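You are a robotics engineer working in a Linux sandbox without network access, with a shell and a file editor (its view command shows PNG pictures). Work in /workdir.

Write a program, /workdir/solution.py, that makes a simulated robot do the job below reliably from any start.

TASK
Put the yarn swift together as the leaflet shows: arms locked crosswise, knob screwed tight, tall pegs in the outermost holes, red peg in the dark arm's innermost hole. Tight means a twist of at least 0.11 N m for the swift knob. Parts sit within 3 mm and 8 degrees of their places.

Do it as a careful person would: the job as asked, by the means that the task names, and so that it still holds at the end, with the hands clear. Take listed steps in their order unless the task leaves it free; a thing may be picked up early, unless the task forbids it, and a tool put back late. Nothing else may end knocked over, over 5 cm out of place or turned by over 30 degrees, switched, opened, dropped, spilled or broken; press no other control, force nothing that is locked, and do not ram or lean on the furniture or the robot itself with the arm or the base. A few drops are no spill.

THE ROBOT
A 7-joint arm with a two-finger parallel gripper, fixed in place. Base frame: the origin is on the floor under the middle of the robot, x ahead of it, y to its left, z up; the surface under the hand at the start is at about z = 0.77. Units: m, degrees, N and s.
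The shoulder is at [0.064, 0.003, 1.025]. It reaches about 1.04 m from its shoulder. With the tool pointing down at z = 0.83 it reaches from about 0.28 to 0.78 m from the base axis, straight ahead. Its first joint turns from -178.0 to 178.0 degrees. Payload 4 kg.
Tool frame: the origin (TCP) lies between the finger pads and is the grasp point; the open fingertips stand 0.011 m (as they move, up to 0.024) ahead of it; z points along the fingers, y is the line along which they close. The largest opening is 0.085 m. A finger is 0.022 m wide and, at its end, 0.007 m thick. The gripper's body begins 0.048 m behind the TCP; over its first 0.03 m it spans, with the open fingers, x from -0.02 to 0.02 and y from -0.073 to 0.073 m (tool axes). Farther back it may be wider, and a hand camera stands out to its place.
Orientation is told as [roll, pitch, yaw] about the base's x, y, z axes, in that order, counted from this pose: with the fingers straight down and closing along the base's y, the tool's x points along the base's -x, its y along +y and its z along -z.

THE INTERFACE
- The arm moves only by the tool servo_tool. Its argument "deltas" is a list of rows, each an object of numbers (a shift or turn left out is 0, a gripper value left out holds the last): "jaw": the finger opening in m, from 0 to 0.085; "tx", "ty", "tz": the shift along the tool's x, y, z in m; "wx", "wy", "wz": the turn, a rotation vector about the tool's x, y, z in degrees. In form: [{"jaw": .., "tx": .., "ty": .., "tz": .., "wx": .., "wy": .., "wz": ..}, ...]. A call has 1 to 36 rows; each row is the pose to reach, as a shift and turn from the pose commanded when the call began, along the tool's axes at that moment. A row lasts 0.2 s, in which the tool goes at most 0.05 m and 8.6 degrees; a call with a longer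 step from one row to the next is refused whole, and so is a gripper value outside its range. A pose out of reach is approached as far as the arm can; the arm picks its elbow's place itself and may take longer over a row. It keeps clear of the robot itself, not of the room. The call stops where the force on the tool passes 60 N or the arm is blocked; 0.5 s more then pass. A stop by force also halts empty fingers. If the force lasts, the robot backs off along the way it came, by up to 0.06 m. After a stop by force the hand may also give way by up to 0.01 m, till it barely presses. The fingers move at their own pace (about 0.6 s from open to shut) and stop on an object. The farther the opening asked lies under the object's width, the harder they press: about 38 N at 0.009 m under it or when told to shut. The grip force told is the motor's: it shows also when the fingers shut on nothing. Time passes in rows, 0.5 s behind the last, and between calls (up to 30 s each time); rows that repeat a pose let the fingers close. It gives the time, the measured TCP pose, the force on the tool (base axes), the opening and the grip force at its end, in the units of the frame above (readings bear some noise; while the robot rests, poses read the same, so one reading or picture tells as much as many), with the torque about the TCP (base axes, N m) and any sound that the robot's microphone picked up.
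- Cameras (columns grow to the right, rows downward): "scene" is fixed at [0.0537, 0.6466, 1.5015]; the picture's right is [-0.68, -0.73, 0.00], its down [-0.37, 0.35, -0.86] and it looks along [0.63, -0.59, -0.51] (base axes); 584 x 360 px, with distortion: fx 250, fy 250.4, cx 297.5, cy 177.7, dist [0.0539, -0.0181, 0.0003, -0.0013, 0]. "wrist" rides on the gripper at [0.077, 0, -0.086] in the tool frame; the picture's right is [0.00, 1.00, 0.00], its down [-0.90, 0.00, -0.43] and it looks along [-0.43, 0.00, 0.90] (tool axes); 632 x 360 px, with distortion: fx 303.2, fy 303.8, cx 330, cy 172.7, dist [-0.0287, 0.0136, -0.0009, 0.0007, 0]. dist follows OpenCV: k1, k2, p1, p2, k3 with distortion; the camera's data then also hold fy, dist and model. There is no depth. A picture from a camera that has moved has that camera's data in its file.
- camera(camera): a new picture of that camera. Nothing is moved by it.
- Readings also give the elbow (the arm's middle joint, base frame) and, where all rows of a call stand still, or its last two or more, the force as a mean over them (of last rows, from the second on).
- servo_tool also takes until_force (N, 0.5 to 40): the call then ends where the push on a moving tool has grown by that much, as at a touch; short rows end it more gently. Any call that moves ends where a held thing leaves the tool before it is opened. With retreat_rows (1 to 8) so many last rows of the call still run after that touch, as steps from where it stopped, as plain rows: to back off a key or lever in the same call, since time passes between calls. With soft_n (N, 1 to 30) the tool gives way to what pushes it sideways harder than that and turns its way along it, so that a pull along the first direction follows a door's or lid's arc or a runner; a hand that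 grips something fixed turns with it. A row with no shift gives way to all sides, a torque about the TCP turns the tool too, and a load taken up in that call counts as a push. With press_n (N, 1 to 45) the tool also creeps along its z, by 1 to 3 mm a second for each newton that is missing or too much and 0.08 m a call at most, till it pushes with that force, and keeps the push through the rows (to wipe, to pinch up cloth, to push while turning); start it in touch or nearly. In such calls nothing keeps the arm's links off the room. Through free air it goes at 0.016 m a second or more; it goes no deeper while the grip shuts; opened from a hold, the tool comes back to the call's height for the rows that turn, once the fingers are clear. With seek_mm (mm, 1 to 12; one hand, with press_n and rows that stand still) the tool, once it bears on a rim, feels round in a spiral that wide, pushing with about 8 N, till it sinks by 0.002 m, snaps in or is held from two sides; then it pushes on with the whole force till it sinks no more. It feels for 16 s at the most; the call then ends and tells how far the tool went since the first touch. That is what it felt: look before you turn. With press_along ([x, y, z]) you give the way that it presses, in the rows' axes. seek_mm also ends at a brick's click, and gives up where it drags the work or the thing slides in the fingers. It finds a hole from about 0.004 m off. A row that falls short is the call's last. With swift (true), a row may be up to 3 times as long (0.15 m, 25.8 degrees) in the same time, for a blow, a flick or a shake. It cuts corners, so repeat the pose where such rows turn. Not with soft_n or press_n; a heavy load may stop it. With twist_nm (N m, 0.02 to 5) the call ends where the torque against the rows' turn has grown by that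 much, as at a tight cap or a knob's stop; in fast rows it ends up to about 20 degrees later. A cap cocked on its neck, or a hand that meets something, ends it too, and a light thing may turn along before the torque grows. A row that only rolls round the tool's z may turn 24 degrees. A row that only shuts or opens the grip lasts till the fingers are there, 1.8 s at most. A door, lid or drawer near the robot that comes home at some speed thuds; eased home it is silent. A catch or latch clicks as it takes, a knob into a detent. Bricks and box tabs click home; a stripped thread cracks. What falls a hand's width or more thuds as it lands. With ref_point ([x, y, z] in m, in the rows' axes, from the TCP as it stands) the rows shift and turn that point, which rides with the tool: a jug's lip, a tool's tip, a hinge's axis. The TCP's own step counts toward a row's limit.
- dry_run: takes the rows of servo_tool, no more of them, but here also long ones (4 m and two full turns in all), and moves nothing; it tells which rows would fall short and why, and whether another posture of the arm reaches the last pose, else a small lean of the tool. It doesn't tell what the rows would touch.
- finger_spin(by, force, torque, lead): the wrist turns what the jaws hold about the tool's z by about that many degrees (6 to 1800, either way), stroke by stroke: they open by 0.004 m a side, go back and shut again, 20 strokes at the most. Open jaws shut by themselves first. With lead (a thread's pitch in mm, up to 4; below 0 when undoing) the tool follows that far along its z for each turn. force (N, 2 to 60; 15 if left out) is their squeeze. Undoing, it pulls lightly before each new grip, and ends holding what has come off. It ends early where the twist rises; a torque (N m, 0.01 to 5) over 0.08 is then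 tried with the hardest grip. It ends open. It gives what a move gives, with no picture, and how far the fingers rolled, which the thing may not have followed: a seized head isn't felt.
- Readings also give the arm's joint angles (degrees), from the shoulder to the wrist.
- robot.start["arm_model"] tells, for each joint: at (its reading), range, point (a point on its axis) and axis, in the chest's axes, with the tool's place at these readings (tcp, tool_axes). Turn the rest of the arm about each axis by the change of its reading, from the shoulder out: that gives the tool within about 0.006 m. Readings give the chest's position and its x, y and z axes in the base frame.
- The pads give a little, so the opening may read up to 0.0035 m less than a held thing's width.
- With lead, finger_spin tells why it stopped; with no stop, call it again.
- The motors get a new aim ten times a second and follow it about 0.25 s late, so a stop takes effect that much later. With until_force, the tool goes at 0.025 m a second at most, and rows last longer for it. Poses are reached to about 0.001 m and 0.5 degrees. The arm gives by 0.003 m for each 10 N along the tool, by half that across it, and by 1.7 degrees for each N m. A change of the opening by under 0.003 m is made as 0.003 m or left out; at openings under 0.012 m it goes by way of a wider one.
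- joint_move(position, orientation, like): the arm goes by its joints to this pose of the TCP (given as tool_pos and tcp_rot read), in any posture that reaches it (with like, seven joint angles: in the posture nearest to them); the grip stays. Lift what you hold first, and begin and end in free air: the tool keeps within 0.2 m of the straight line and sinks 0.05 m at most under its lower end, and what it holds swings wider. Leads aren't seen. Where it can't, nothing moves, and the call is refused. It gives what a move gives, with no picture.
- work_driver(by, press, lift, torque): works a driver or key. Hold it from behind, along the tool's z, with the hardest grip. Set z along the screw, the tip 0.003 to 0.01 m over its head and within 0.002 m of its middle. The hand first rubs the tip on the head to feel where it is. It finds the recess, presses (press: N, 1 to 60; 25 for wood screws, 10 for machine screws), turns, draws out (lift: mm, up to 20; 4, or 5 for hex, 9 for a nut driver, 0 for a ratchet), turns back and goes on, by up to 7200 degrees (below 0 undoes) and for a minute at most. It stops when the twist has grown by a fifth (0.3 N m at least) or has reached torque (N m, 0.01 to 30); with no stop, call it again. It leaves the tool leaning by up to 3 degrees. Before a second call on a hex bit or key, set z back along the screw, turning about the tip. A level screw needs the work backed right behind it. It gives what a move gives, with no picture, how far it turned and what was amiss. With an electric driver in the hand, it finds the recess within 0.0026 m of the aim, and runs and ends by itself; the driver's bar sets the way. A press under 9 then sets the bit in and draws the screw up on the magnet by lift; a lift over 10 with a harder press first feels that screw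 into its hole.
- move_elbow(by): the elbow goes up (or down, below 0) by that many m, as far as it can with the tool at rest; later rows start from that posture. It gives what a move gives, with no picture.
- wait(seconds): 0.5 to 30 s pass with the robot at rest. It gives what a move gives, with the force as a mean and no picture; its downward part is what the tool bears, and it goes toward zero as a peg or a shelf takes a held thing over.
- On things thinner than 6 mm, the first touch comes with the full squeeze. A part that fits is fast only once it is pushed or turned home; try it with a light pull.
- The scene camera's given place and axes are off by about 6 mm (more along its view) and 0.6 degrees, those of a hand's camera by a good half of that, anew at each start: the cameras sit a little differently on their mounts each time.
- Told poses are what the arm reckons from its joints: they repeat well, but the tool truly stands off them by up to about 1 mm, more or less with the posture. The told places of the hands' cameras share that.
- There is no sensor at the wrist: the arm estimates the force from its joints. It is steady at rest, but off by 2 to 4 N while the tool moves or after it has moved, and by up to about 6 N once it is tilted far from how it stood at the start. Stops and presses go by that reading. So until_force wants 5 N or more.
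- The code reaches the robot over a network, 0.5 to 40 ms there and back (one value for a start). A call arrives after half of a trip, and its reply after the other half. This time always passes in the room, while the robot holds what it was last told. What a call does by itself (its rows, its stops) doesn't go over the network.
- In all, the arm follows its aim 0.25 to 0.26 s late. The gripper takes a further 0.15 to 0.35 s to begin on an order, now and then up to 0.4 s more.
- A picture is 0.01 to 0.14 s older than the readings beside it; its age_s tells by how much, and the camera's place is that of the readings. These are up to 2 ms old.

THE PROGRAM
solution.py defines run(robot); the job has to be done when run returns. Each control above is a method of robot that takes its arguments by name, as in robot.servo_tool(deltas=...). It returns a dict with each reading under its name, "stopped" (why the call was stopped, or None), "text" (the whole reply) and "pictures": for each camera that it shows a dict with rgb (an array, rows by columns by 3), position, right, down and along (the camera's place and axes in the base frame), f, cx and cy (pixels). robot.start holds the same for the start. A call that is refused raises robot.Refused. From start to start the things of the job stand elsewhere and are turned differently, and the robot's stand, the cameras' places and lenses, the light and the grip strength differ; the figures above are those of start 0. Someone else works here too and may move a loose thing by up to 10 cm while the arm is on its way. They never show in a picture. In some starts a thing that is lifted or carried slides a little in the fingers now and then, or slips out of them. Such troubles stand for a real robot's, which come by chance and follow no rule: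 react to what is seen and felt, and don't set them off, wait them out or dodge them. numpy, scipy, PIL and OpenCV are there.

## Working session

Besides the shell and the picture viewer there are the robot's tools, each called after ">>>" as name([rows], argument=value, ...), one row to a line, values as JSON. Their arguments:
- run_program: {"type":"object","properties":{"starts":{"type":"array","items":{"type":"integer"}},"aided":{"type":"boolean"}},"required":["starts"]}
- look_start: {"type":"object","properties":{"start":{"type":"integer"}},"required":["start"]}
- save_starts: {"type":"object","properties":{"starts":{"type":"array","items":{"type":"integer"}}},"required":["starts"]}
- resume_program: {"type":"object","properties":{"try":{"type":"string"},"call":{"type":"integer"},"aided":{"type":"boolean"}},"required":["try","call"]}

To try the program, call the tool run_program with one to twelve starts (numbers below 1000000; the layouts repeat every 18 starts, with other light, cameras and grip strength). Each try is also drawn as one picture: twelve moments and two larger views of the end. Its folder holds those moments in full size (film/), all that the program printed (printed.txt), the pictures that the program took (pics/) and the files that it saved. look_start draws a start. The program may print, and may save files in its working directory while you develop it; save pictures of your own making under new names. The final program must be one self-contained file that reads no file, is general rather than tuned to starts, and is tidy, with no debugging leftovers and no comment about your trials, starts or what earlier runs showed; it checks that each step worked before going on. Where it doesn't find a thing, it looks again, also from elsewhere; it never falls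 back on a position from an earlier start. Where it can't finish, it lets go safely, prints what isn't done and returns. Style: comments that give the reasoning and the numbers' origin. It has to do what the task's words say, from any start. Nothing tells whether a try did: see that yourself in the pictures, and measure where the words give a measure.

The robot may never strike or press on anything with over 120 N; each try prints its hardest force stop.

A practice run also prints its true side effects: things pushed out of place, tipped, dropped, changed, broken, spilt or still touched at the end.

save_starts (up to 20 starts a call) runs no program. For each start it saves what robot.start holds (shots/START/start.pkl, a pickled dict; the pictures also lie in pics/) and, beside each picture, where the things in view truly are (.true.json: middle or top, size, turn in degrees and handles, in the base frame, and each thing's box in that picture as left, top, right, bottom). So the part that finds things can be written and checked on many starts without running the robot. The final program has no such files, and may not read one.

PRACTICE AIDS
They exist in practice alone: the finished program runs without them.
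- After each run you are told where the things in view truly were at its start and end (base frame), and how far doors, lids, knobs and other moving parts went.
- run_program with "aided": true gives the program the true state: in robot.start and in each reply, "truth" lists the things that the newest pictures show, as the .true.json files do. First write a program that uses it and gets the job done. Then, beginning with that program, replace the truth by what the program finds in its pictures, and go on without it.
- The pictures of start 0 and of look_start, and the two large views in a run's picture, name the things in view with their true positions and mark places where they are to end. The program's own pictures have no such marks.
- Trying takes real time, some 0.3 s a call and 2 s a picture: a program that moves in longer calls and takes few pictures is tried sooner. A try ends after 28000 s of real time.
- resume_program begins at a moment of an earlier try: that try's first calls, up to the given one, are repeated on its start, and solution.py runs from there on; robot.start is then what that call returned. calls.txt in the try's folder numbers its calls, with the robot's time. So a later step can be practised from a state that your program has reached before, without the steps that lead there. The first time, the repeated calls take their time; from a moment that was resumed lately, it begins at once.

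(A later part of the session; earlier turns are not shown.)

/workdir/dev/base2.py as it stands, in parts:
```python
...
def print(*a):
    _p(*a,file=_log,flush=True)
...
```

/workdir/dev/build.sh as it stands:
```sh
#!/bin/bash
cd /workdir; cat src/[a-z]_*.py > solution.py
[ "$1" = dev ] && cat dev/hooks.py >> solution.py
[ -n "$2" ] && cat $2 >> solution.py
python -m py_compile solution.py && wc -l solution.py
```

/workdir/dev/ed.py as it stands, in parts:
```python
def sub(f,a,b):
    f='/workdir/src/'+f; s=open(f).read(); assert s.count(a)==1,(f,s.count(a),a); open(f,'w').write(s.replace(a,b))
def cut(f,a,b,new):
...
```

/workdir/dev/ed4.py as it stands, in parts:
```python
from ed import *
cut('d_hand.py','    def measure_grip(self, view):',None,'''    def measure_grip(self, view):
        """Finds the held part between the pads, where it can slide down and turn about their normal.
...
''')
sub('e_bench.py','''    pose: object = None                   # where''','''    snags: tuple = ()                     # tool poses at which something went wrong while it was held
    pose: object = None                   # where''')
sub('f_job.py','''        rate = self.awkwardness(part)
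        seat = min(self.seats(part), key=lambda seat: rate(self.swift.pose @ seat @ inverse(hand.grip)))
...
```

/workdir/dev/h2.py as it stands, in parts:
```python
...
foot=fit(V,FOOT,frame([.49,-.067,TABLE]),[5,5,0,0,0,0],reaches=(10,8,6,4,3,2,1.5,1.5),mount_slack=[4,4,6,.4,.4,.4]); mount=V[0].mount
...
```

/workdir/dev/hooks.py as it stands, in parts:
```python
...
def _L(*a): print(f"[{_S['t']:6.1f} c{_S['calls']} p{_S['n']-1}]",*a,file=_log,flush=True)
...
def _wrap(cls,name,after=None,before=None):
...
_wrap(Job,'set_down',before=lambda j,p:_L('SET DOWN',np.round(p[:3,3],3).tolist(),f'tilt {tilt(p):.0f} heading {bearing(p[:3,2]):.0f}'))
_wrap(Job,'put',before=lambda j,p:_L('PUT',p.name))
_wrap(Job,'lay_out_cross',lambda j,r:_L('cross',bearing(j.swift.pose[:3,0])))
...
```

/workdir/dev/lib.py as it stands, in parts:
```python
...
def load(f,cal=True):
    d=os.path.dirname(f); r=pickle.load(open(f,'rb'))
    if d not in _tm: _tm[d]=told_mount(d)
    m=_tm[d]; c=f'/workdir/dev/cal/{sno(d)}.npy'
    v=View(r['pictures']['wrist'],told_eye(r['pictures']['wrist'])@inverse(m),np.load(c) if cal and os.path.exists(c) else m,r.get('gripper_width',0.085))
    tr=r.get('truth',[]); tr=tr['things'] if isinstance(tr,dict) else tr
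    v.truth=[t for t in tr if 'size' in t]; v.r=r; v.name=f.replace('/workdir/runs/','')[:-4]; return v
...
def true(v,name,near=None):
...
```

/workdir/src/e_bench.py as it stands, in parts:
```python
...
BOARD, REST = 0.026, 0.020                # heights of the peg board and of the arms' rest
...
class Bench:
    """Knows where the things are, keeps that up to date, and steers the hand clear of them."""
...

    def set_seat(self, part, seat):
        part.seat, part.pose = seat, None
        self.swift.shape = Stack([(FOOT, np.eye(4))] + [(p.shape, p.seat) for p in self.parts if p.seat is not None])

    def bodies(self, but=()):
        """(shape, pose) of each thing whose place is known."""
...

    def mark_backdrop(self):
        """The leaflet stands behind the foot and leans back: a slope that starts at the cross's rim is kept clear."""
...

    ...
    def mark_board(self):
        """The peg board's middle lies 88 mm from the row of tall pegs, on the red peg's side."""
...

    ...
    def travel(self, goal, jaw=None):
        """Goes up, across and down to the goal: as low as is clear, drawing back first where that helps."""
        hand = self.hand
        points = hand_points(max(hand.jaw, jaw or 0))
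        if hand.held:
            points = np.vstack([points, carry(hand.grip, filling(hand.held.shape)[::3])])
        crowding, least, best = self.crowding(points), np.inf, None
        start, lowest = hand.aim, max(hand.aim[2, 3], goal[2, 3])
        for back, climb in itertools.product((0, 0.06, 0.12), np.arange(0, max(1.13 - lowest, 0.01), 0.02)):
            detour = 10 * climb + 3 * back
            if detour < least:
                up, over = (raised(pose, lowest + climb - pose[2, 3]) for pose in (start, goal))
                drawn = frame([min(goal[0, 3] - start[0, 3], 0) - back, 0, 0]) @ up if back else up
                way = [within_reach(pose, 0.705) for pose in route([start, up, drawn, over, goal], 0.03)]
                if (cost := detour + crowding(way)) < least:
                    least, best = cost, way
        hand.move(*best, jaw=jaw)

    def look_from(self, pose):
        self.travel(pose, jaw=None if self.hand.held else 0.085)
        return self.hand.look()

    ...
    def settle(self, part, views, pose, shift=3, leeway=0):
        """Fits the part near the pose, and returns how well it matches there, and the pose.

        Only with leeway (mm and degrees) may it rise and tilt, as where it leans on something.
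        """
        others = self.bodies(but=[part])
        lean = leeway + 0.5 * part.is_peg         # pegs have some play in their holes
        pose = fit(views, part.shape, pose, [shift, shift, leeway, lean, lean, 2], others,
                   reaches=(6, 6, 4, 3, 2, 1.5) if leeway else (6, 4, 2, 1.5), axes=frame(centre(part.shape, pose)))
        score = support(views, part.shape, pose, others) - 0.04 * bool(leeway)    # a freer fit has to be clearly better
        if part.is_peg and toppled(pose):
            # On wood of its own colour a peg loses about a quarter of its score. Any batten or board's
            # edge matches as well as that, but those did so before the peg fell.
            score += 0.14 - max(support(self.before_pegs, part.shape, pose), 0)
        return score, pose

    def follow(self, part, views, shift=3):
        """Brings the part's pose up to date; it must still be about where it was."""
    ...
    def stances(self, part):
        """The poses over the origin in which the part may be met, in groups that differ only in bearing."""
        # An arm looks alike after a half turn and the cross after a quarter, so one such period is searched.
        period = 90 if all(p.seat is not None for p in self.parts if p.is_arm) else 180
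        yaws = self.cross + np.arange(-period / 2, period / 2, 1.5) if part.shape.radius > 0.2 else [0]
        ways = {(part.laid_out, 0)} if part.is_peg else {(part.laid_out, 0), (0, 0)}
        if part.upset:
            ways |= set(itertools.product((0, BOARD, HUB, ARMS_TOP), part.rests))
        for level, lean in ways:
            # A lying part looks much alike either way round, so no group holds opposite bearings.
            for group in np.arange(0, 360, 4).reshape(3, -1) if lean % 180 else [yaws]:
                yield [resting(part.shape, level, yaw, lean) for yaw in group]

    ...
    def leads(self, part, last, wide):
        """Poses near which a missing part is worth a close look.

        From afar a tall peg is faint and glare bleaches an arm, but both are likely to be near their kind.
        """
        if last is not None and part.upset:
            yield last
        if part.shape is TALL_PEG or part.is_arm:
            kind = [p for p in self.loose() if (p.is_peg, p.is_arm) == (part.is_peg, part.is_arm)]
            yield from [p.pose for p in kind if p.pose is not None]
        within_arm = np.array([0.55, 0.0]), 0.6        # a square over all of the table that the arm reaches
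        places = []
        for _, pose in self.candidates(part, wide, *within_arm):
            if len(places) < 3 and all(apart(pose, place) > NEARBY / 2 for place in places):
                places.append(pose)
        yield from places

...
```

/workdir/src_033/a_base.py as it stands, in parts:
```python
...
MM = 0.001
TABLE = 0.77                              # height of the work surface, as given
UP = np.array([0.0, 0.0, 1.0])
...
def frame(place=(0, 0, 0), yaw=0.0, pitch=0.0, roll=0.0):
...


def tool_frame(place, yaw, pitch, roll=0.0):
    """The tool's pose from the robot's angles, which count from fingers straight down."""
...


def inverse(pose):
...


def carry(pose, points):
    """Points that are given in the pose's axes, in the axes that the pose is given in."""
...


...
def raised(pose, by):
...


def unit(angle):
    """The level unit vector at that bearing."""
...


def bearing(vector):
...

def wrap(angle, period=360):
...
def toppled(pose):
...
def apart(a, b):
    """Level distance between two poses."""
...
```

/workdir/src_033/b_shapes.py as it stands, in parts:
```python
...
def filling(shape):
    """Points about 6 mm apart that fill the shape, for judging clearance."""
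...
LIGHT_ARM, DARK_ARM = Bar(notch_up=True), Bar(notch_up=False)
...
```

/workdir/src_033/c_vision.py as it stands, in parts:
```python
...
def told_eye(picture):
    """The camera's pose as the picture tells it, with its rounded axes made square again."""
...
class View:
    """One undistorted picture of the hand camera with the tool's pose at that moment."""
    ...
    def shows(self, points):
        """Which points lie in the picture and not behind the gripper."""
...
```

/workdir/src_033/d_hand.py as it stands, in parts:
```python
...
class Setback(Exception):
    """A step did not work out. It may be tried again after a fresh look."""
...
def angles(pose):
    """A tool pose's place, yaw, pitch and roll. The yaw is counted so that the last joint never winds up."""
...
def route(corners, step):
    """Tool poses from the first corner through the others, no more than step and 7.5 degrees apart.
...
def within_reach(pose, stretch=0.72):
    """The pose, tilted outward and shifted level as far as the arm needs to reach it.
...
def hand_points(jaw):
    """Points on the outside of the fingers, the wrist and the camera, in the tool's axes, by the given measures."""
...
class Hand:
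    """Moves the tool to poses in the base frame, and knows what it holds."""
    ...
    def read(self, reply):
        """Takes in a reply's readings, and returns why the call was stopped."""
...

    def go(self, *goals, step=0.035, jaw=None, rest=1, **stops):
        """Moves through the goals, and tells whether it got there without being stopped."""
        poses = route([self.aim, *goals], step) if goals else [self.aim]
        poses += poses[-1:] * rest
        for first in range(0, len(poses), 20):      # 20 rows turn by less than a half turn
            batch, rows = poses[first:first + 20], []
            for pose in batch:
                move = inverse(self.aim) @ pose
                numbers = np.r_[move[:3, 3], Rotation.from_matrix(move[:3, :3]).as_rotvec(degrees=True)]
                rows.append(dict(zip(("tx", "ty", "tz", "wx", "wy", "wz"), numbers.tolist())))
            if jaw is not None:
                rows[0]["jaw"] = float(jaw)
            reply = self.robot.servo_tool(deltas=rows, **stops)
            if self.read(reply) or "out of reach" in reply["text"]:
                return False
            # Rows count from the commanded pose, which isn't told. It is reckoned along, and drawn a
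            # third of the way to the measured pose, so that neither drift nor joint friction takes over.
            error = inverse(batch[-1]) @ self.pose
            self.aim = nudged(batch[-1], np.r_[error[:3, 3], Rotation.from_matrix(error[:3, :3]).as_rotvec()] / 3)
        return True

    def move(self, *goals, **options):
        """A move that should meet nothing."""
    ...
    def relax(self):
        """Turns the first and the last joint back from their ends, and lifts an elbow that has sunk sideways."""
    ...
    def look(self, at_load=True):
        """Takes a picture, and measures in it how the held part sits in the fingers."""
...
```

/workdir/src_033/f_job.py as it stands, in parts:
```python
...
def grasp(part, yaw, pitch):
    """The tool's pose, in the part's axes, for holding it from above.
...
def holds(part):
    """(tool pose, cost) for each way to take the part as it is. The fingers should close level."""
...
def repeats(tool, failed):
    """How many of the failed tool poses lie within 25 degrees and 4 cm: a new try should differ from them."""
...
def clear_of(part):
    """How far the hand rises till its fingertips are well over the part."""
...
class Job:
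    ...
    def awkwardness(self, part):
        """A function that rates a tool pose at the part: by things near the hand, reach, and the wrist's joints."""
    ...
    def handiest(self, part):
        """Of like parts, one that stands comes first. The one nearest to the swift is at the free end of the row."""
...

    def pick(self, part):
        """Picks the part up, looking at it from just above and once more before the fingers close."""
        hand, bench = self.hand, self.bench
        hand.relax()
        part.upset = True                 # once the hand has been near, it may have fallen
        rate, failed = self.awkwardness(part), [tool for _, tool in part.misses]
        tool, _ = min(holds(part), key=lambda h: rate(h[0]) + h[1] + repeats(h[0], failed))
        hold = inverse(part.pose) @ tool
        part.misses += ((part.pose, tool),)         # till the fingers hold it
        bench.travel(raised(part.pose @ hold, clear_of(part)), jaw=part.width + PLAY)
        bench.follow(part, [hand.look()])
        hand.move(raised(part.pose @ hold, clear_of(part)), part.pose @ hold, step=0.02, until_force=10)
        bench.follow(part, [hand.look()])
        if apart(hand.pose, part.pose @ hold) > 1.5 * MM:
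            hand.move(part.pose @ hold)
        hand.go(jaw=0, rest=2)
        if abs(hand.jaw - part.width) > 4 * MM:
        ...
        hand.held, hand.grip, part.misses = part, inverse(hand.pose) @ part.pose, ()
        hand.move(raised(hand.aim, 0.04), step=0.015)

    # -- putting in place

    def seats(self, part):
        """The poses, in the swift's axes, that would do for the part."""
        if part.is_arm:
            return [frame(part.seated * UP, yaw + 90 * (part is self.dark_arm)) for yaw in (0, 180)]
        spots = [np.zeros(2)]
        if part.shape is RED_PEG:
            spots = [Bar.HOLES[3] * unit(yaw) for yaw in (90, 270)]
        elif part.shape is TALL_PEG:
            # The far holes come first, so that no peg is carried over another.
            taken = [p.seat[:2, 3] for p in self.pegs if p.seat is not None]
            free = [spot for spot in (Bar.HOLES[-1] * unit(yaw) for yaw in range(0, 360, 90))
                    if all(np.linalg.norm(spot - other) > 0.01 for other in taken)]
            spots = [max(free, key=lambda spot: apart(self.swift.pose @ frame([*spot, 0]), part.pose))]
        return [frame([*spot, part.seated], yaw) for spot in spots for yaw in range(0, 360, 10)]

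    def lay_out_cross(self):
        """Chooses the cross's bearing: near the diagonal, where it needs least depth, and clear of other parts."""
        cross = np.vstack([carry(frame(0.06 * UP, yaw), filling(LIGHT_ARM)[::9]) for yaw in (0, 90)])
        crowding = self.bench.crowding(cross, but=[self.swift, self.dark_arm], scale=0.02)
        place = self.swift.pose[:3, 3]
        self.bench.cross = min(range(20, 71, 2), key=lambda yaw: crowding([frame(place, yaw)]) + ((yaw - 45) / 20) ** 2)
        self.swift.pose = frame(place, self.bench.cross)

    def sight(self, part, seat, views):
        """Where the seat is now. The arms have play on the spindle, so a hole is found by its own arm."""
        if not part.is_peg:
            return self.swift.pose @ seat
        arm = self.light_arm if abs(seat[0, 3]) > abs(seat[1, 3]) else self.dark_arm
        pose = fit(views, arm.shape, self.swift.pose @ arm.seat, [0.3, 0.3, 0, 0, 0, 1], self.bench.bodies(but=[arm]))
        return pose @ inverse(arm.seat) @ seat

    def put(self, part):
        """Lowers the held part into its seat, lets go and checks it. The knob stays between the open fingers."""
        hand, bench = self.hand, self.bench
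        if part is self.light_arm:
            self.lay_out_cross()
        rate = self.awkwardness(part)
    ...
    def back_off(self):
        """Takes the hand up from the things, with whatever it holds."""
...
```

```bash
cd /workdir/dev; cat ed.py; cat > /tmp/e1.py <<'E'
import sys; sys.path.insert(0,'/workdir/dev')
def sub(f,old,new):
    p='/workdir/src/'+f; s=open(p).read(); assert s.count(old)==1,(f,s.count(old),old[:60]); open(p,'w').write(s.replace(old,new))
sub('e_bench.py','''        if part.is_peg and toppled(pose):
            # On wood''','''        if part.is_peg and toppled(pose) and any(view.shows(pose[:3, 3]) for view in self.before_pegs):
            # On wood''')
sub('e_bench.py','''    def set_seat(self, part, seat):''','''    def has_cross(self):
        return all(part.seat is not None for part in self.parts if part.is_arm)

    def set_seat(self, part, seat):''')
sub('e_bench.py','''        period = 90 if all(p.seat is not None for p in self.parts if p.is_arm) else 180''','''        period = 90 if self.has_cross() else 180''')
sub('e_bench.py','''        From afar a tall peg is faint and glare bleaches an arm, but both are likely to be near their kind.
        """
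        if last is not None and part.upset:
            yield last
''','''        From afar a tall peg is faint and glare bleaches an arm, but both are likely to be near their
        kind. What has rolled under the cross shows only through the gaps between its arms.
        """
        if last is not None and part.upset:
            yield last
            if self.has_cross() and self.swift.pose is not None:
                gaps = [self.swift.pose @ frame([*0.18 * unit(yaw), 0]) for yaw in range(45, 360, 90)]
                yield from sorted(gaps, key=lambda gap: apart(gap, last))[:3]
''')
sub('f_job.py','''    def pick(self, part):
        """Picks the part up, looking at it from just above and once more before the fingers close."""
        hand, bench = self.hand, self.bench
        hand.relax()
        part.upset = True                 # once the hand has been near, it may have fallen
        rate, failed = self.awkwardness(part), [tool for _, tool in part.misses]
        tool, _ = min(holds(part), key=lambda h: rate(h[0]) + h[1] + repeats(h[0], failed))
        hold = inverse(part.pose) @ tool
''','''    def best_hold(self, part):
        """(cost, tool pose) of the best way to take the part."""
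        rate, failed = self.awkwardness(part), [tool for _, tool in part.misses]
        return min(((rate(tool) + cost + repeats(tool, failed), tool) for tool, cost in holds(part)),
                   key=lambda h: h[0])

    def pick(self, part):
        """Picks the part up, looking at it from just above and once more before the fingers close."""
        hand, bench = self.hand, self.bench
        hand.relax()
        below_cross = bench.has_cross() and part.pose[2, 3] < TABLE + self.light_arm.seated
        if below_cross:
            self.make_room(part)
        part.upset = True                 # once the hand has been near, it may have fallen
        _, tool = self.best_hold(part)
        hold = inverse(part.pose) @ tool
''')
sub('f_job.py','''        hand.move(raised(hand.aim, 0.04), step=0.015)

''','''        hand.move(raised(hand.aim, 0.04), step=0.015)
        # Only 0.16 m from the spindle is a gap of the cross wide enough to lift a lying peg through.
        out = (hand.aim - self.swift.pose)[:2, 3]
        if below_cross and np.linalg.norm(out) < 0.16:
            hand.move(frame([*0.16 * unit(bearing(out)) - out, 0]) @ hand.aim, step=0.015)

    # -- the cross's bearing

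    def cross_misfit(self):
        """A function that rates a bearing: on the diagonal the cross needs least depth, and it should touch nothing."""
        cross = np.vstack([carry(frame(0.06 * UP, yaw), filling(LIGHT_ARM)[::9]) for yaw in (0, 90)])
        seated = [part for part in self.bench.parts if part.seat is not None]
        crowding = self.bench.crowding(cross, but=[self.swift, self.dark_arm, *seated], scale=0.02)
        return lambda yaw: crowding([frame(self.swift.pose[:3, 3], yaw)]) + (wrap(yaw - 45, 90) / 20) ** 2

    def lay_out_cross(self):
        self.bench.cross = min(range(20, 71, 2), key=self.cross_misfit())
        self.swift.pose = frame(self.swift.pose[:3, 3], self.bench.cross)

    def make_room(self, part):
        """Turns the cross off a part that has got under it, and later back to the diagonal."""
        start, misfit, costs = self.swift.pose, self.cross_misfit(), {}
        for turn in range(-49, 50, 7):
            self.swift.pose = start @ frame(yaw=turn)
            costs[turn] = self.best_hold(part)[0] + misfit(bearing(self.swift.pose[:2, 0])) / 2 + 2 * bool(turn)
        self.swift.pose = start
        if turn := min(costs, key=costs.get):
            self.turn_cross(turn)

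    def turn_cross(self, turn):
        """Leads the cross round with the fingers as a loose fork, set between two holes of an arm."""
        hand, bench, arm = self.hand, self.bench, self.light_arm

        def arc(side):
            fork = frame([*0.084 * unit(side), arm.seated]) @ grasp(arm, side, 0)
            return [self.swift.pose @ frame(yaw=yaw) @ fork for yaw in np.linspace(0, turn, 8)]

        rate = self.awkwardness(arm)
        side = min(range(0, 360, 90), key=lambda side: sum(map(rate, arc(side))))
        bench.travel(raised(arc(side)[0], clear_of(arm)), jaw=arm.width + 6 * MM)
        bench.follow(self.swift, [hand.look()])
        # The search for the cross is centred midway, so that it is found wherever the hand is stopped.
        bench.cross = bearing(self.swift.pose[:2, 0]) + turn / 2
        hand.move(raised(arc(side)[0], clear_of(arm)), *arc(side), step=0.01, until_force=10)
        self.swift.pose, bench.cross = self.swift.pose @ frame(yaw=turn), bench.cross + turn / 2
        hand.move(raised(hand.aim, clear_of(arm)), step=0.02)
        bench.follow(self.swift, [hand.look()])

''')
sub('f_job.py','''    def lay_out_cross(self):
        """Chooses the cross's bearing: near the diagonal, where it needs least depth, and clear of other parts."""
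        cross = np.vstack([carry(frame(0.06 * UP, yaw), filling(LIGHT_ARM)[::9]) for yaw in (0, 90)])
        crowding = self.bench.crowding(cross, but=[self.swift, self.dark_arm], scale=0.02)
        place = self.swift.pose[:3, 3]
        self.bench.cross = min(range(20, 71, 2), key=lambda yaw: crowding([frame(place, yaw)]) + ((yaw - 45) / 20) ** 2)
        self.swift.pose = frame(place, self.bench.cross)

''','')
E
python /tmp/e1.py; cat > h4.py <<'E'
from lib import *
import json
TN={'brass bearing disc':'brass disc','light swift arm':'light arm','dark swift arm':'dark arm','white collar':'white collar','swift knob':'knob','tall swift peg':'tall peg','short red peg':'red peg'}
def layout(s,shift=(0,0)):
    T=[]
    for f in sorted(glob.glob(f'/workdir/shots/{s}/**/*.true.json',recursive=True)):
        for t in json.load(open(f))['things']:
            if 'centre' in t and not any(t['name']==u['name'] and np.allclose(t['centre'],u['centre']) for u in T): T.append(t)
    b=Bench(type('H',(),{'held':None})()); j=Job.__new__(Job); j.bench=b; j.swift=b.swift; j.hand=b.hand
    j.disc,j.light_arm,j.dark_arm,j.collar,j.knob,*j.pegs=b.parts
    for t in T:
        if t['name']=='swift foot': b.swift.pose=frame([*t['centre'][:2],TABLE]); b.mark_backdrop(); b.swift.pose[:2,3]+=shift
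        p=next((p for p in b.parts if p.name==TN.get(t['name']) and p.pose is None),None)
        if p: p.pose=frame([*t['centre'][:2],TABLE+p.laid_out],t['yaw'])
    return j
if __name__=='__main__':
  for s in range(18):
    j=layout(s); b=j.bench
    if any(p.pose is None for p in b.parts): print(s,'missing',[p.name for p in b.parts if p.pose is None]); b.parts=[p for p in b.parts if p.pose is not None or not p.is_peg]; j.pegs=b.parts[5:]
    else: b.mark_board()
    out=[]; j.turn_cross=lambda t:out.append(f'TURN{t}')
    for p in list(b.parts):
        if p.is_peg: p=j.handiest(p)
        if p is j.light_arm: p.pose=None; j.lay_out_cross(); out.append(b.cross)
        if b.has_cross() and p.pose is not None:
            t=time.process_time(); j.make_room(p); out.append(f'{j.best_hold(p)[0]:.1f}({time.process_time()-t:.0f}s)')
        b.set_seat(p,j.seats(p)[0])
    print(s,*out,flush=True)
E
python h4.py
```

```text
def sub(f,a,b):
    f='/workdir/src/'+f; s=open(f).read(); assert s.count(a)==1,(f,s.count(a),a); open(f,'w').write(s.replace(a,b))
def cut(f,a,b,new):
    f='/workdir/src/'+f; s=open(f).read(); i=s.index(a); j=s.index(b,i) if b else len(s); open(f,'w').write(s[:i]+new+s[j:])
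0 46 0.1(2s) 0.5(2s) 0.3(2s) 0.3(2s) 0.4(2s) 0.0(2s) 0.0(2s)
1 50 0.1(2s) 0.5(2s) 0.3(2s) 0.3(2s) 0.3(2s) 0.1(2s) 0.0(2s)
2 56 0.1(2s) 0.5(2s) 0.4(2s) 0.4(2s) 0.4(2s) 0.0(2s) 0.0(2s)
3 46 0.0(2s) 0.5(2s) 0.3(2s) 0.3(2s) 0.4(2s) 0.0(2s) 0.0(1s)
4 60 0.1(2s) 0.5(2s) 0.4(2s) 0.3(2s) 0.3(2s) 0.0(2s) 0.0(2s)
5 48 0.0(2s) 0.5(2s) 0.3(2s) 0.3(2s) 0.3(2s) 0.1(2s) 0.0(1s)
6 52 0.2(2s) 0.5(2s) 0.4(2s) 0.3(2s) 0.4(2s) 0.0(2s) 0.0(2s)
7 48 0.0(2s) 0.5(2s) 0.3(2s) 0.3(1s) 0.3(1s) 0.0(1s) 0.0(1s)
8 46 0.0(2s) 0.5(2s) 0.3(2s) 0.3(1s) 0.3(1s) 0.0(1s) 0.0(1s)
9 46 0.1(2s) 0.5(2s) 0.4(2s) 0.4(2s) 0.4(2s) 0.0(2s) 0.0(1s)
10 46 0.1(2s) 0.5(2s) 0.3(2s) 0.3(2s) 0.3(2s) 0.0(2s) 0.0(1s)
11 52 0.1(2s) 0.5(2s) 0.3(2s) 0.3(2s) 0.4(2s) 0.1(1s) 0.0(1s)
12 46 0.0(2s) 0.4(2s) 0.3(2s) 0.3(2s) 0.3(2s) 0.0(1s) 0.0(1s)
13 48 0.1(2s) 0.5(2s) 0.3(2s) 0.4(2s) 0.4(1s) 0.2(1s) 0.0(1s)
14 52 0.1(2s) 0.5(2s) 0.3(2s) 0.3(2s) 0.3(2s) 0.0(2s) 0.0(1s)
15 50 0.2(2s) 0.5(2s) 0.4(2s) 0.3(2s) 0.3(2s) 0.0(1s) 0.0(2s)
16 52 0.1(2s) 0.5(2s) 0.4(2s) 0.4(2s) 0.4(2s) 0.0(2s) 0.0(2s)
17 48 1.2(2s) 0.5(2s) 0.3(2s) 0.3(2s) 0.4(1s) 0.2(1s) 1.3(1s)
```

```bash
cd /workdir/dev; python - <<'E'
from h2 import *
np.save('/workdir/dev/m48.npy',np.array([mount,foot]))
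E
cat > x_res.py <<'E'

# practice only: takes over a resumed try
import json as _js
def _U(n,mount):
    f=f'/workdir/runs/033_start48/pics/{n:03d}_wrist.png'
    j=_js.load(open(f[:-3]+'json')); j['rgb']=cv2.imread(f)[:,:,::-1].copy(); m=frame([0.077,0,-0.086]); m[:3,:3]=np.array([[0,1,0],[-.9,0,-.43],[-.43,0,.9]]).T; u,_,w=np.linalg.svd(m[:3,:3]); m[:3,:3]=u@w
    return View(j,told_eye(j)@inverse(m),mount,0.085)
_ji=Job.__init__
def _init(j,robot):
    robot.start={**robot.start,'pictures':robot.camera(camera='wrist')['pictures']}
    _ji(j,robot); b=j.bench; mount,foot=np.load('/workdir/dev/m48.npy'); np.save('mount.npy',np.array([mount,mount]))
    j.hand.mount=mount; j.calibrated=j.tight=True
    b.swift.pose=frame(foot[:3,3],45); b.mark_backdrop(); b.board=frame([.477,.295,TABLE+BOARD],5)
    d,l,k,c,kn,*pegs=b.parts
    b.set_seat(d,frame(d.seated*UP)); b.set_seat(l,frame(l.seated*UP)); b.set_seat(k,frame(k.seated*UP,90)); b.set_seat(c,frame(c.seated*UP)); b.set_seat(kn,frame(kn.seated*UP))
    b.set_seat(pegs[0],frame([0,-.21,pegs[0].seated])); b.set_seat(pegs[1],frame([-.21,0,pegs[0].seated]))
    pegs[3].pose=frame([.383,.362,.779]); pegs[4].pose=frame([.452,.353,.779]); pegs[2].upset=True; pegs[2].pose=frame([*j.hand.pose[:2,3],.84])
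    b.before_pegs=[_U(n,mount) for n in (172,174,176)]
    j.back_off()
Job.__init__=_init
E
python - <<'E'
p='/workdir/dev/hooks.py'; s=open(p).read()
if 'turn_cross' not in s:
    s=s.replace("_wrap(Job,'put',","_wrap(Job,'turn_cross',before=lambda j,t:_L('TURN',t))\n_wrap(Job,'put',")
    open(p,'w').write(s)
E
cd ..; dev/build.sh dev dev/x_res.py; sed -n 186,196p runs/033_start48/calls.txt
```

```text
1548 solution.py
186 533.2 s servo_tool
187 533.2 s camera
188 534.8 s servo_tool
189 536.1 s servo_tool
190 538.9 s servo_tool
191 540.5 s servo_tool
192 541.4 s servo_tool
193 546.1 s servo_tool
194 547.9 s servo_tool
195 547.9 s camera
196 551.5 s servo_tool
```

>>> resume_program(try="033_start48", call=191, aided=true)

```text
start 48: the program ran to its end; ended at 924 s after 151 calls; force stops 0; side effects: none; picture: runs/034_start48/film.png
truly, at the start (base frame, m): swift foot middle [0.49, -0.067, 0.823], turned 160.0 degrees; brass bearing disc middle [0.528, 0.343, 0.802], turned -85.0 degrees; light swift arm middle [0.607, -0.448, 0.799], turned -12.0 degrees; dark swift arm middle [0.62, -0.383, 0.799], turned -12.0 degrees; white collar middle [0.536, 0.256, 0.801], turned -85.0 degrees; tall swift peg middle [0.383, 0.362, 0.842], turned -85.0 degrees; tall swift peg middle [0.387, 0.312, 0.842], turned -85.0 degrees; tall swift peg middle [0.391, 0.263, 0.842], turned -85.0 degrees; tall swift peg middle [0.396, 0.213, 0.842], turned -85.0 degrees; short red peg middle [0.452, 0.353, 0.812], turned -85.0 degrees; swift knob middle [0.459, 0.273, 0.811], turned -85.0 degrees; arm rest board middle [0.613, -0.416, 0.78], turned -102.0 degrees; yarn swift leaflet middle [0.876, -0.04, 0.903], turned -86.0 degrees
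truly, at the end (base frame, m): swift foot middle [0.49, -0.067, 0.823], turned 160.0 degrees; light swift arm middle [0.49, -0.067, 0.841], turned 72.0 degrees; dark swift arm middle [0.49, -0.067, 0.841], turned -19.0 degrees; white collar middle [0.49, -0.067, 0.855], turned -81.0 degrees; tall swift peg middle [0.556, 0.132, 0.895], turned -87.0 degrees; tall swift peg middle [0.292, 0.003, 0.895], turned 136.0 degrees; tall swift peg middle [0.424, -0.266, 0.895], turned -33.0 degrees; tall swift peg middle [0.688, -0.137, 0.895], turned -20.0 degrees; short red peg middle [0.405, -0.037, 0.865], turned -154.0 degrees; swift knob middle [0.49, -0.067, 0.877], turned -98.0 degrees
Setback: the tall peg slipped out of the fingers.
The swift is put together.
```

```bash
cd /workdir; grep -v "  grip\|  at " runs/034_start48/log.txt | cut -c1-230
```

```text
[ 556.6 c10 p3]   cand foot 3 0.6 0.73 [0.491, -0.068, 0.77] t0 err [ 1.1 -0.5 -0.2] tilt 0.0/0
[ 577.9 c17 p6]   cand foot 3 0.14 0.75 [0.491, -0.067, 0.77] t0 err [ 0.7 -0.2 -0.2] tilt 0.0/0
[ 577.9 c17 p6]   cand red peg 3 0.6 0.66 [0.452, 0.353, 0.779] t0 err [-0.2 -0.4  0.5] tilt 0.1/0
[ 597.4 c23 p9]   cand red peg 3 0.14 0.75 [0.452, 0.353, 0.779] t0 err [-0.2  0.1  0.5] tilt 0.1/0
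[ 597.4 c23 p9]   cand tall peg 3 0.14 0.60 [0.383, 0.362, 0.779] t0 err [-0.1  0.  -0.5] tilt 0.1/0
[ 606.9 c29 p12]   cand tall peg 3 0.14  
[ 633.1 c35 p15]   cand tall peg 3 0.14 0.69 [0.484, 0.016, 0.778] t90 | 0.68 [0.484, 0.016, 0.778] t90 | 0.65 [0.484, 0.016, 0.778] t90 err [ 0.5 -0.1  0.1] tilt 90.0/90
[ 633.1 c35 p15]   cand tall peg 3 0.015 0.69 [0.484, 0.016, 0.778] t90 | 0.68 [0.484, 0.016, 0.778] t90 | 0.66 [0.484, 0.016, 0.778] t90 err [ 0.5 -0.1  0.1] tilt 90.0/90
[ 633.1 c35 p15] PICK tall peg [0.383, 0.362, 0.779] tilt 0 heading -169
[ 667.5 c37 p16]   follow tall peg 0.64 err [ 0.2  0.2 -0.5] tilt 0.1/0 moved 0.4 0.0
[ 671.6 c39 p17]   follow tall peg 0.53 err [-0.1  0.2 -0.5] tilt 0.1/0 moved 0.4 0.0
[ 674.8 c41 p17] PUT tall peg
[ 680.1 c44 p18]   follow foot 0.80 err [ 0.7 -0.2 -0.2] tilt 0.0/0 moved 0.0 -0.1
[ 683.3 c46 p19]   follow foot 0.79 err [ 0.7 -0.2 -0.2] tilt 0.0/0 moved 0.0 -0.0
[ 686.6 c48 p20]   sits tall peg True 0.62 err [ 0.   0.1 -0.9] tilt 0.4/0 off nominal [-0.6  1.3  0. ]
[ 689.8 c51 p21]   sits tall peg True 0.62 err [0.5 0.  0.5] tilt 0.1/0 off nominal [-0.1  1.   0. ]
[ 689.8 c51 p21] PICK tall peg [0.484, 0.016, 0.778] tilt 90 heading 2
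[ 689.8 c51 p21] TURN 35
[ 695.5 c53 p22]   follow foot 0.77 err [ 0.3  0.6 -0.2] tilt 0.0/0 moved 0.8 0.5
[ 704.1 c57 p23]   follow foot 0.64 err [ 0.4 -0.2 -0.2] tilt 0.0/0 moved 0.7 -1.1
[ 708.9 c59 p24]   follow tall peg 0.56 err [-0.4  0.   0.1] tilt 89.9/90 moved 0.9 -180.0
[ 713.0 c61 p25]   follow tall peg 0.65 err [0.1 0.3 0.1] tilt 89.9/90 moved 0.5 0.1
[ 718.7 c65 p25] CALL servo_tool stopped in row 4: the held thing left the tool; the commanded pose is now the measured one [0.6008, 0.0478, 0.9422] [2.4, -0.2, 2.2] 0.0 ['stopped in row 4: the held thing left the tool; the comman
[ 718.7 c65 p25] SETBACK the tall peg slipped out of the fingers
[ 734.3 c74 p28]   cand foot 3 0.6 0.70 [0.491, -0.067, 0.77] t0 err [ 1.2  0.  -0.2] tilt 0.0/0
[ 756.1 c81 p31]   cand foot 3 0.14 0.72 [0.49, -0.067, 0.77] t0 err [ 0.2  0.1 -0.2] tilt 0.0/0
[ 756.1 c81 p31]   cand red peg 3 0.6 0.64 [0.451, 0.353, 0.779] t0 err [-0.6 -0.3  0.5] tilt 0.1/0
[ 776.7 c87 p34]   cand red peg 3 0.14 0.76 [0.452, 0.353, 0.779] t0 err [-0.2  0.   0.5] tilt 0.2/0
[ 786.1 c93 p37]   cand tall peg 3 0.14 0.65 [0.539, 0.046, 0.778] t90 | 0.65 [0.539, 0.046, 0.778] t90 | 0.61 [0.539, 0.046, 0.778] t90 err [-0.1  0.1  0.1] tilt 90.0/90
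[ 786.1 c93 p37]   cand tall peg 3 0.015 0.65 [0.539, 0.046, 0.778] t90 | 0.65 [0.539, 0.046, 0.778] t90 | 0.61 [0.539, 0.046, 0.778] t90 err [-0.1  0.1  0.1] tilt 90.0/90
[ 786.1 c93 p37] PICK tall peg [0.539, 0.046, 0.778] tilt 90 heading 3
[ 818.0 c95 p38]   follow tall peg 0.54 err [-0.2  0.1  0.1] tilt 89.9/90 moved 0.2 178.6
[ 822.1 c97 p39]   follow tall peg 0.63 err [-0.3  0.1  0.1] tilt 89.8/90 moved 0.1 0.0
[ 831.3 c103 p41]   cand foot 2 0.14 0.64 [0.49, -0.067, 0.77] t0 err [ 0.4 -0.4 -0.2] tilt 0.0/0
[ 831.3 c103 p41] SET DOWN [0.483, 0.344, 0.804] tilt 90 heading -45
[ 854.0 c109 p42] PICK tall peg [0.483, 0.344, 0.804] tilt 90 heading -45
[ 861.4 c112 p43]   follow tall peg 0.65 err [-0.1 -0.2  0.1] tilt 89.9/90 moved 1.3 -30.9
[ 865.5 c114 p44]   follow tall peg 0.70 err [ 0.1 -0.2  0.1] tilt 89.7/90 moved 0.2 -24.8
[ 868.5 c116 p44] PUT tall peg
[ 875.4 c119 p45]   follow foot 0.74 err [ 0.4 -0.4 -0.2] tilt 0.0/0 moved 0.0 -0.4
[ 877.2 c121 p46]   follow foot 0.67 err [ 0.4 -0.4 -0.2] tilt 0.0/0 moved 0.0 -0.1
[ 879.5 c123 p47]   sits tall peg True 0.69 err [ 0.  -0.2  0.8] tilt 0.1/0 off nominal [-0.1  0.2  0. ]
[ 882.7 c126 p48]   sits tall peg True 0.76 err [0.4 0.6 0.5] tilt 0.4/0 off nominal [-0.1 -0.1  0. ]
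[ 882.7 c126 p48] PICK red peg [0.452, 0.353, 0.779] tilt 0 heading -71
[ 884.3 c127 p48] CALL move_elbow None [0.3097, 0.0018, 0.9924] [2.7, -1.5, 4.0] 0.0345 ['out of reach, approached as far as the arm can: row 1']
[ 891.4 c130 p49]   follow red peg 0.70 err [-0.4  0.4  0.5] tilt 0.3/0 moved 0.4 0.0
[ 894.6 c132 p50]   follow red peg 0.59 err [-0.6  0.1  0.5] tilt 0.4/0 moved 0.4 0.0
[ 897.5 c134 p50] PUT red peg
[ 903.1 c137 p51]   follow foot 0.55 err [ 0.4 -0.4 -0.2] tilt 0.0/0 moved 0.0 0.2
[ 905.6 c139 p52]   follow foot 0.52 err [ 0.4 -0.4 -0.2] tilt 0.0/0 moved 0.0 -0.0
[ 908.5 c141 p53]   sits red peg True 0.54 err [ 0.2 -0.5  0. ] tilt 0.3/1 off nominal [-0.2  0.3  0. ]
[ 911.4 c144 p54]   sits red peg True 0.67 err [ 0.1 -0.3  0.5] tilt 0.3/0 off nominal [-0.2  0.5  0. ]
[ 918.0 c148 p56]   follow foot 0.64 err [ 0.8 -0.2 -0.2] tilt 0.0/0 moved 0.4 -0.0
[ 918.0 c148 p56]   sits tall peg True 0.59 err [0.1 0.9 0.5] tilt 0.3/0 off nominal [-0.9 -0.4  0. ]
[ 918.0 c148 p56]   sits tall peg True 0.73 err [ 0.  -0.6  0.5] tilt 0.2/0 off nominal [ 1.9 -0.8  0. ]
[ 918.0 c148 p56]   sits tall peg True 0.83 err [ 0.3 -0.8  0.5] tilt 0.3/0 off nominal [-0.   0.3  0. ]
[ 918.0 c148 p56]   sits tall peg True 0.64 err [-0.  -0.1  0.5] tilt 0.1/0 off nominal [-3.5  0.7  0. ]
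[ 918.0 c148 p56]   sits red peg True 0.71 err [ 0.6 -0.8  0.5] tilt 0.2/0 off nominal [-0.3 -0.1  0. ]
[ 924.4 c150 p57] CALL wait None [0.3951, -0.0575, 1.0996] [3.1, -3.2, 1.0] 0.0849 []
[ 924.4 c151 p58] RATTLE 2 0 8 []
[ 924.4 c151 p58] END cpu 161.17940110199999
```

View /workdir/runs/034_start48/film.png

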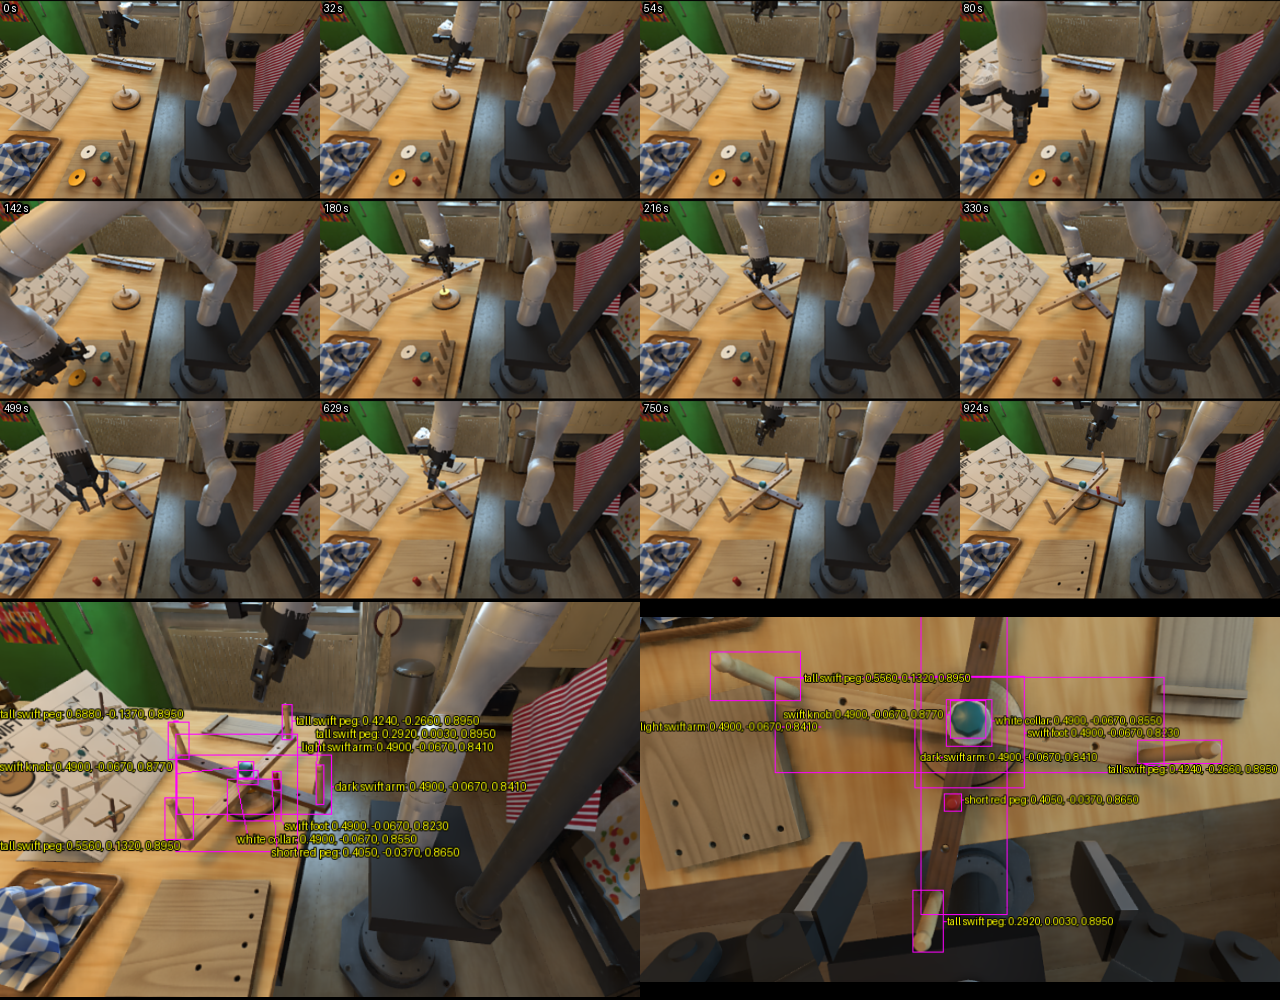

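```bash
cd /workdir/dev; cat > h5.py <<'E'
from h4 import *
for s in range(18):
    j=layout(s); b=j.bench; b.mark_board(); row=[]
    for p in b.parts[:5]: b.set_seat(p,j.seats(p)[0])
    for p in b.parts[5:]: p.pose=None
    place=b.swift.pose[:3,3]
    for yaw in (-20,-10,0,10,20,45):
        b.swift.pose=frame(place,yaw); worst=[]
        for pitch in (-18,-40):
            p=b.parts[5]; grip=inverse(grasp(p,0,pitch)); rate=j.awkwardness(p)
            worst.append(max(min(rate(b.swift.pose@frame([*.21*unit(a),p.seated],y)@inverse(grip)) for y in range(0,360,20)) for a in range(0,360,90)))
        row.append('%.1f/%.1f'%tuple(worst))
    print(s,np.round(place[:2],2),*row,flush=True)
E
python h5.py
```

```text
0 [ 0.44 -0.02] 0.1/0.2 0.1/0.2 0.1/0.2 0.1/0.2 0.1/0.2 0.0/0.2
1 [0.59 0.05] 0.3/0.2 0.3/0.3 0.3/0.2 0.3/0.2 0.3/0.3 0.3/0.2
2 [0.46 0.1 ] 0.1/0.2 0.1/0.2 0.1/0.2 0.2/0.2 0.1/0.2 0.1/0.2
3 [ 0.55 -0.  ] 0.2/0.2 0.2/0.2 0.2/0.2 0.2/0.2 0.2/0.2 0.2/0.2
4 [0.64 0.05] 17.8/0.3 31.7/0.3 31.6/0.3 32.2/0.3 29.6/0.3 0.3/0.3
5 [0.64 0.08] 22.3/0.3 36.3/0.3 40.9/0.3 39.5/0.3 41.3/0.3 12.0/0.3
6 [0.53 0.1 ] 0.2/0.2 0.2/0.2 0.2/0.2 0.2/0.2 0.2/0.2 0.2/0.2
7 [0.51 0.  ] 0.2/0.2 0.2/0.2 0.2/0.2 0.2/0.2 0.2/0.2 0.1/0.2
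8 [ 0.49 -0.03] 0.2/0.2 0.2/0.2 0.2/0.2 0.2/0.2 0.2/0.2 0.1/0.2
9 [0.44 0.03] 0.1/0.2 0.1/0.2 0.1/0.2 0.1/0.2 0.1/0.2 0.1/0.2
10 [ 0.53 -0.02] 0.2/0.2 0.2/0.2 0.2/0.2 0.2/0.2 0.2/0.2 0.2/0.2
11 [0.64 0.1 ] 20.5/0.3 34.7/0.3 42.3/0.3 40.8/0.3 42.5/0.3 15.0/0.3
12 [ 0.49 -0.07] 0.2/0.2 0.2/0.2 0.2/0.2 0.2/0.2 0.2/0.2 0.1/0.2
13 [0.53 0.19] 0.2/0.2 0.2/0.2 0.2/0.2 0.3/0.2 0.2/0.2 0.2/0.2
14 [0.51 0.06] 0.2/0.2 0.2/0.2 0.2/0.2 0.2/0.2 0.2/0.2 0.2/0.2
15 [0.52 0.1 ] 0.2/0.2 0.2/0.2 0.2/0.2 0.2/0.2 0.2/0.2 0.2/0.2
16 [0.5  0.12] 0.2/0.2 0.2/0.2 0.2/0.2 0.2/0.2 0.2/0.2 0.2/0.2
17 [0.58 0.16] 0.3/0.2 0.3/0.2 0.3/0.3 0.3/0.2 0.3/0.2 0.3/0.2
```

```bash
cd /workdir/dev; cat > /tmp/e2.py <<'E'
import sys; sys.path.insert(0,'/workdir/dev')
from ed import *
sub('f_job.py','''        below_cross = bench.has_cross() and part.pose[2, 3] < TABLE + self.light_arm.seated
        if below_cross:
            self.make_room(part)''','''        if bench.has_cross() and part.pose[2, 3] < TABLE + self.light_arm.seated:
            self.make_room(part)''')
cut('f_job.py','        # Only 0.16 m from the spindle',"\n    # -- the cross's bearing",'''        if toppled(part.pose):
            bench.sidestep()
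''')
sub('f_job.py','''misfit(bearing(self.swift.pose[:2, 0])) / 2 + 2 * bool(turn)''','''misfit(bearing(self.swift.pose[:2, 0])) / 2 + bool(turn)''')
sub('e_bench.py','''        points = hand_points(max(hand.jaw, jaw or 0))
        if hand.held:
            points = np.vstack([points, carry(hand.grip, filling(hand.held.shape)[::3])])
        crowding, least, best = self.crowding(points), np.inf, None
''','''        crowding, least, best = self.crowding(hand.bulk(jaw or 0)), np.inf, None
''')
sub('e_bench.py','''    def look_from(self, pose):''','''    def sidestep(self):
        """Draws the hand aside where the end of a lying part would otherwise catch under something as it rises."""
        hand = self.hand
        crowding = self.crowding(hand.bulk())

        def cost(shift):
            way = [*np.linspace(0, [*shift, 0], 4), *np.linspace([*shift, 0], [*shift, 0.08], 8)]
            return crowding([frame(step) @ hand.aim for step in way]) + 20 * np.linalg.norm(shift)

        shifts = [length * unit(way) for length in (0, 0.04, 0.08) for way in range(0, 360, 30)]
        hand.move(frame([*min(shifts, key=cost), 0]) @ hand.aim, step=0.015)

    def look_from(self, pose):''')
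sub('d_hand.py','''    def go(self, *goals''','''    def bulk(self, jaw=0.0):
        """Points on the hand, opened at least that wide, and in what it holds, in the tool's axes."""
        load = [carry(self.grip, filling(self.held.shape)[::3])] if self.held else []
        return np.vstack([hand_points(max(self.jaw, jaw)), *load])

    def go(self, *goals''')
E
python /tmp/e2.py; cat > h6.py <<'E'
from h2 import *
b,part=bench(); part.pose=pickle.load(open('h3.pkl','rb'))
j=Job.__new__(Job); j.bench=b; j.swift=b.swift; j.disc,j.light_arm,j.dark_arm,*_=b.parts
def tc(t): print('turn',t); b.swift.pose=b.swift.pose@frame(yaw=t)
j.turn_cross=tc; j.make_room(part); c,tool=j.best_hold(part); print(c)
h=Hand.__new__(Hand); h.held=part; h.grip=inverse(tool)@part.pose; h.jaw=.016; h.aim=raised(tool,.04); b.hand=h
def mv(p,**k):
    print('shift',(p-h.aim)[:3,3]); tree=cKDTree(np.vstack([carry(q,filling(s)) for s,q in b.bodies()])); pts=np.vstack([hand_points(.016),carry(h.grip,filling(part.shape))])
    print([round(tree.query(carry(q,pts))[0].min()*1000) for q in route([tool,h.aim,p,raised(p,.1)],.01)])
h.move=mv; b.sidestep()
E
python h6.py; python h4.py | grep -c TURN
```

```text
turn 35
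4.697821828372954
shift [0.08 0.   0.  ]
[6, 7, 13, 17, 9, 9, 10, 15, 15, 19, 26, 33, 41, 49, 48, 47, 47, 48, 49, 50, 53, 58, 64, 70]
0
```

```bash
cd /workdir; cat > dev/x_inj2.py <<'E'

# practice only: lets pegs fall on their way to the swift, to exercise the recovery
_put=Job.put; _done=set(); _rng=[]
def _put2(j,part):
    hand=j.hand
    if not _rng: _rng.append(np.random.default_rng(int(j.robot.start['pictures']['wrist']['rgb'].sum())%100000))
    rng=_rng[0]
    if part not in _done and part.is_peg:
        _done.add(part)
        if rng.random()<.6:
            foot=j.swift.pose[:2,3]; side=bearing(j.bench.board[:2,3]-foot)
            target=foot+rng.uniform(.1,.22)*unit(side+rng.uniform(-75,10))
            q=angles(hand.aim); z=q[2]+TABLE+.1-(hand.aim@hand.grip)[2,3]
            j.bench.travel(within_reach(tool_frame([*target,z],q[3],q[4]+rng.uniform(0,6))))
            part.pose=hand.aim@hand.grip; hand.held=None
            hand.go(jaw=part.width+0.012,rest=2)
            raise Setback(f'INJECTED drop of the {part.name}')
    _put(j,part)
Job.put=_put2
E
dev/build.sh dev dev/x_inj2.py
```

```text
1558 solution.py
```

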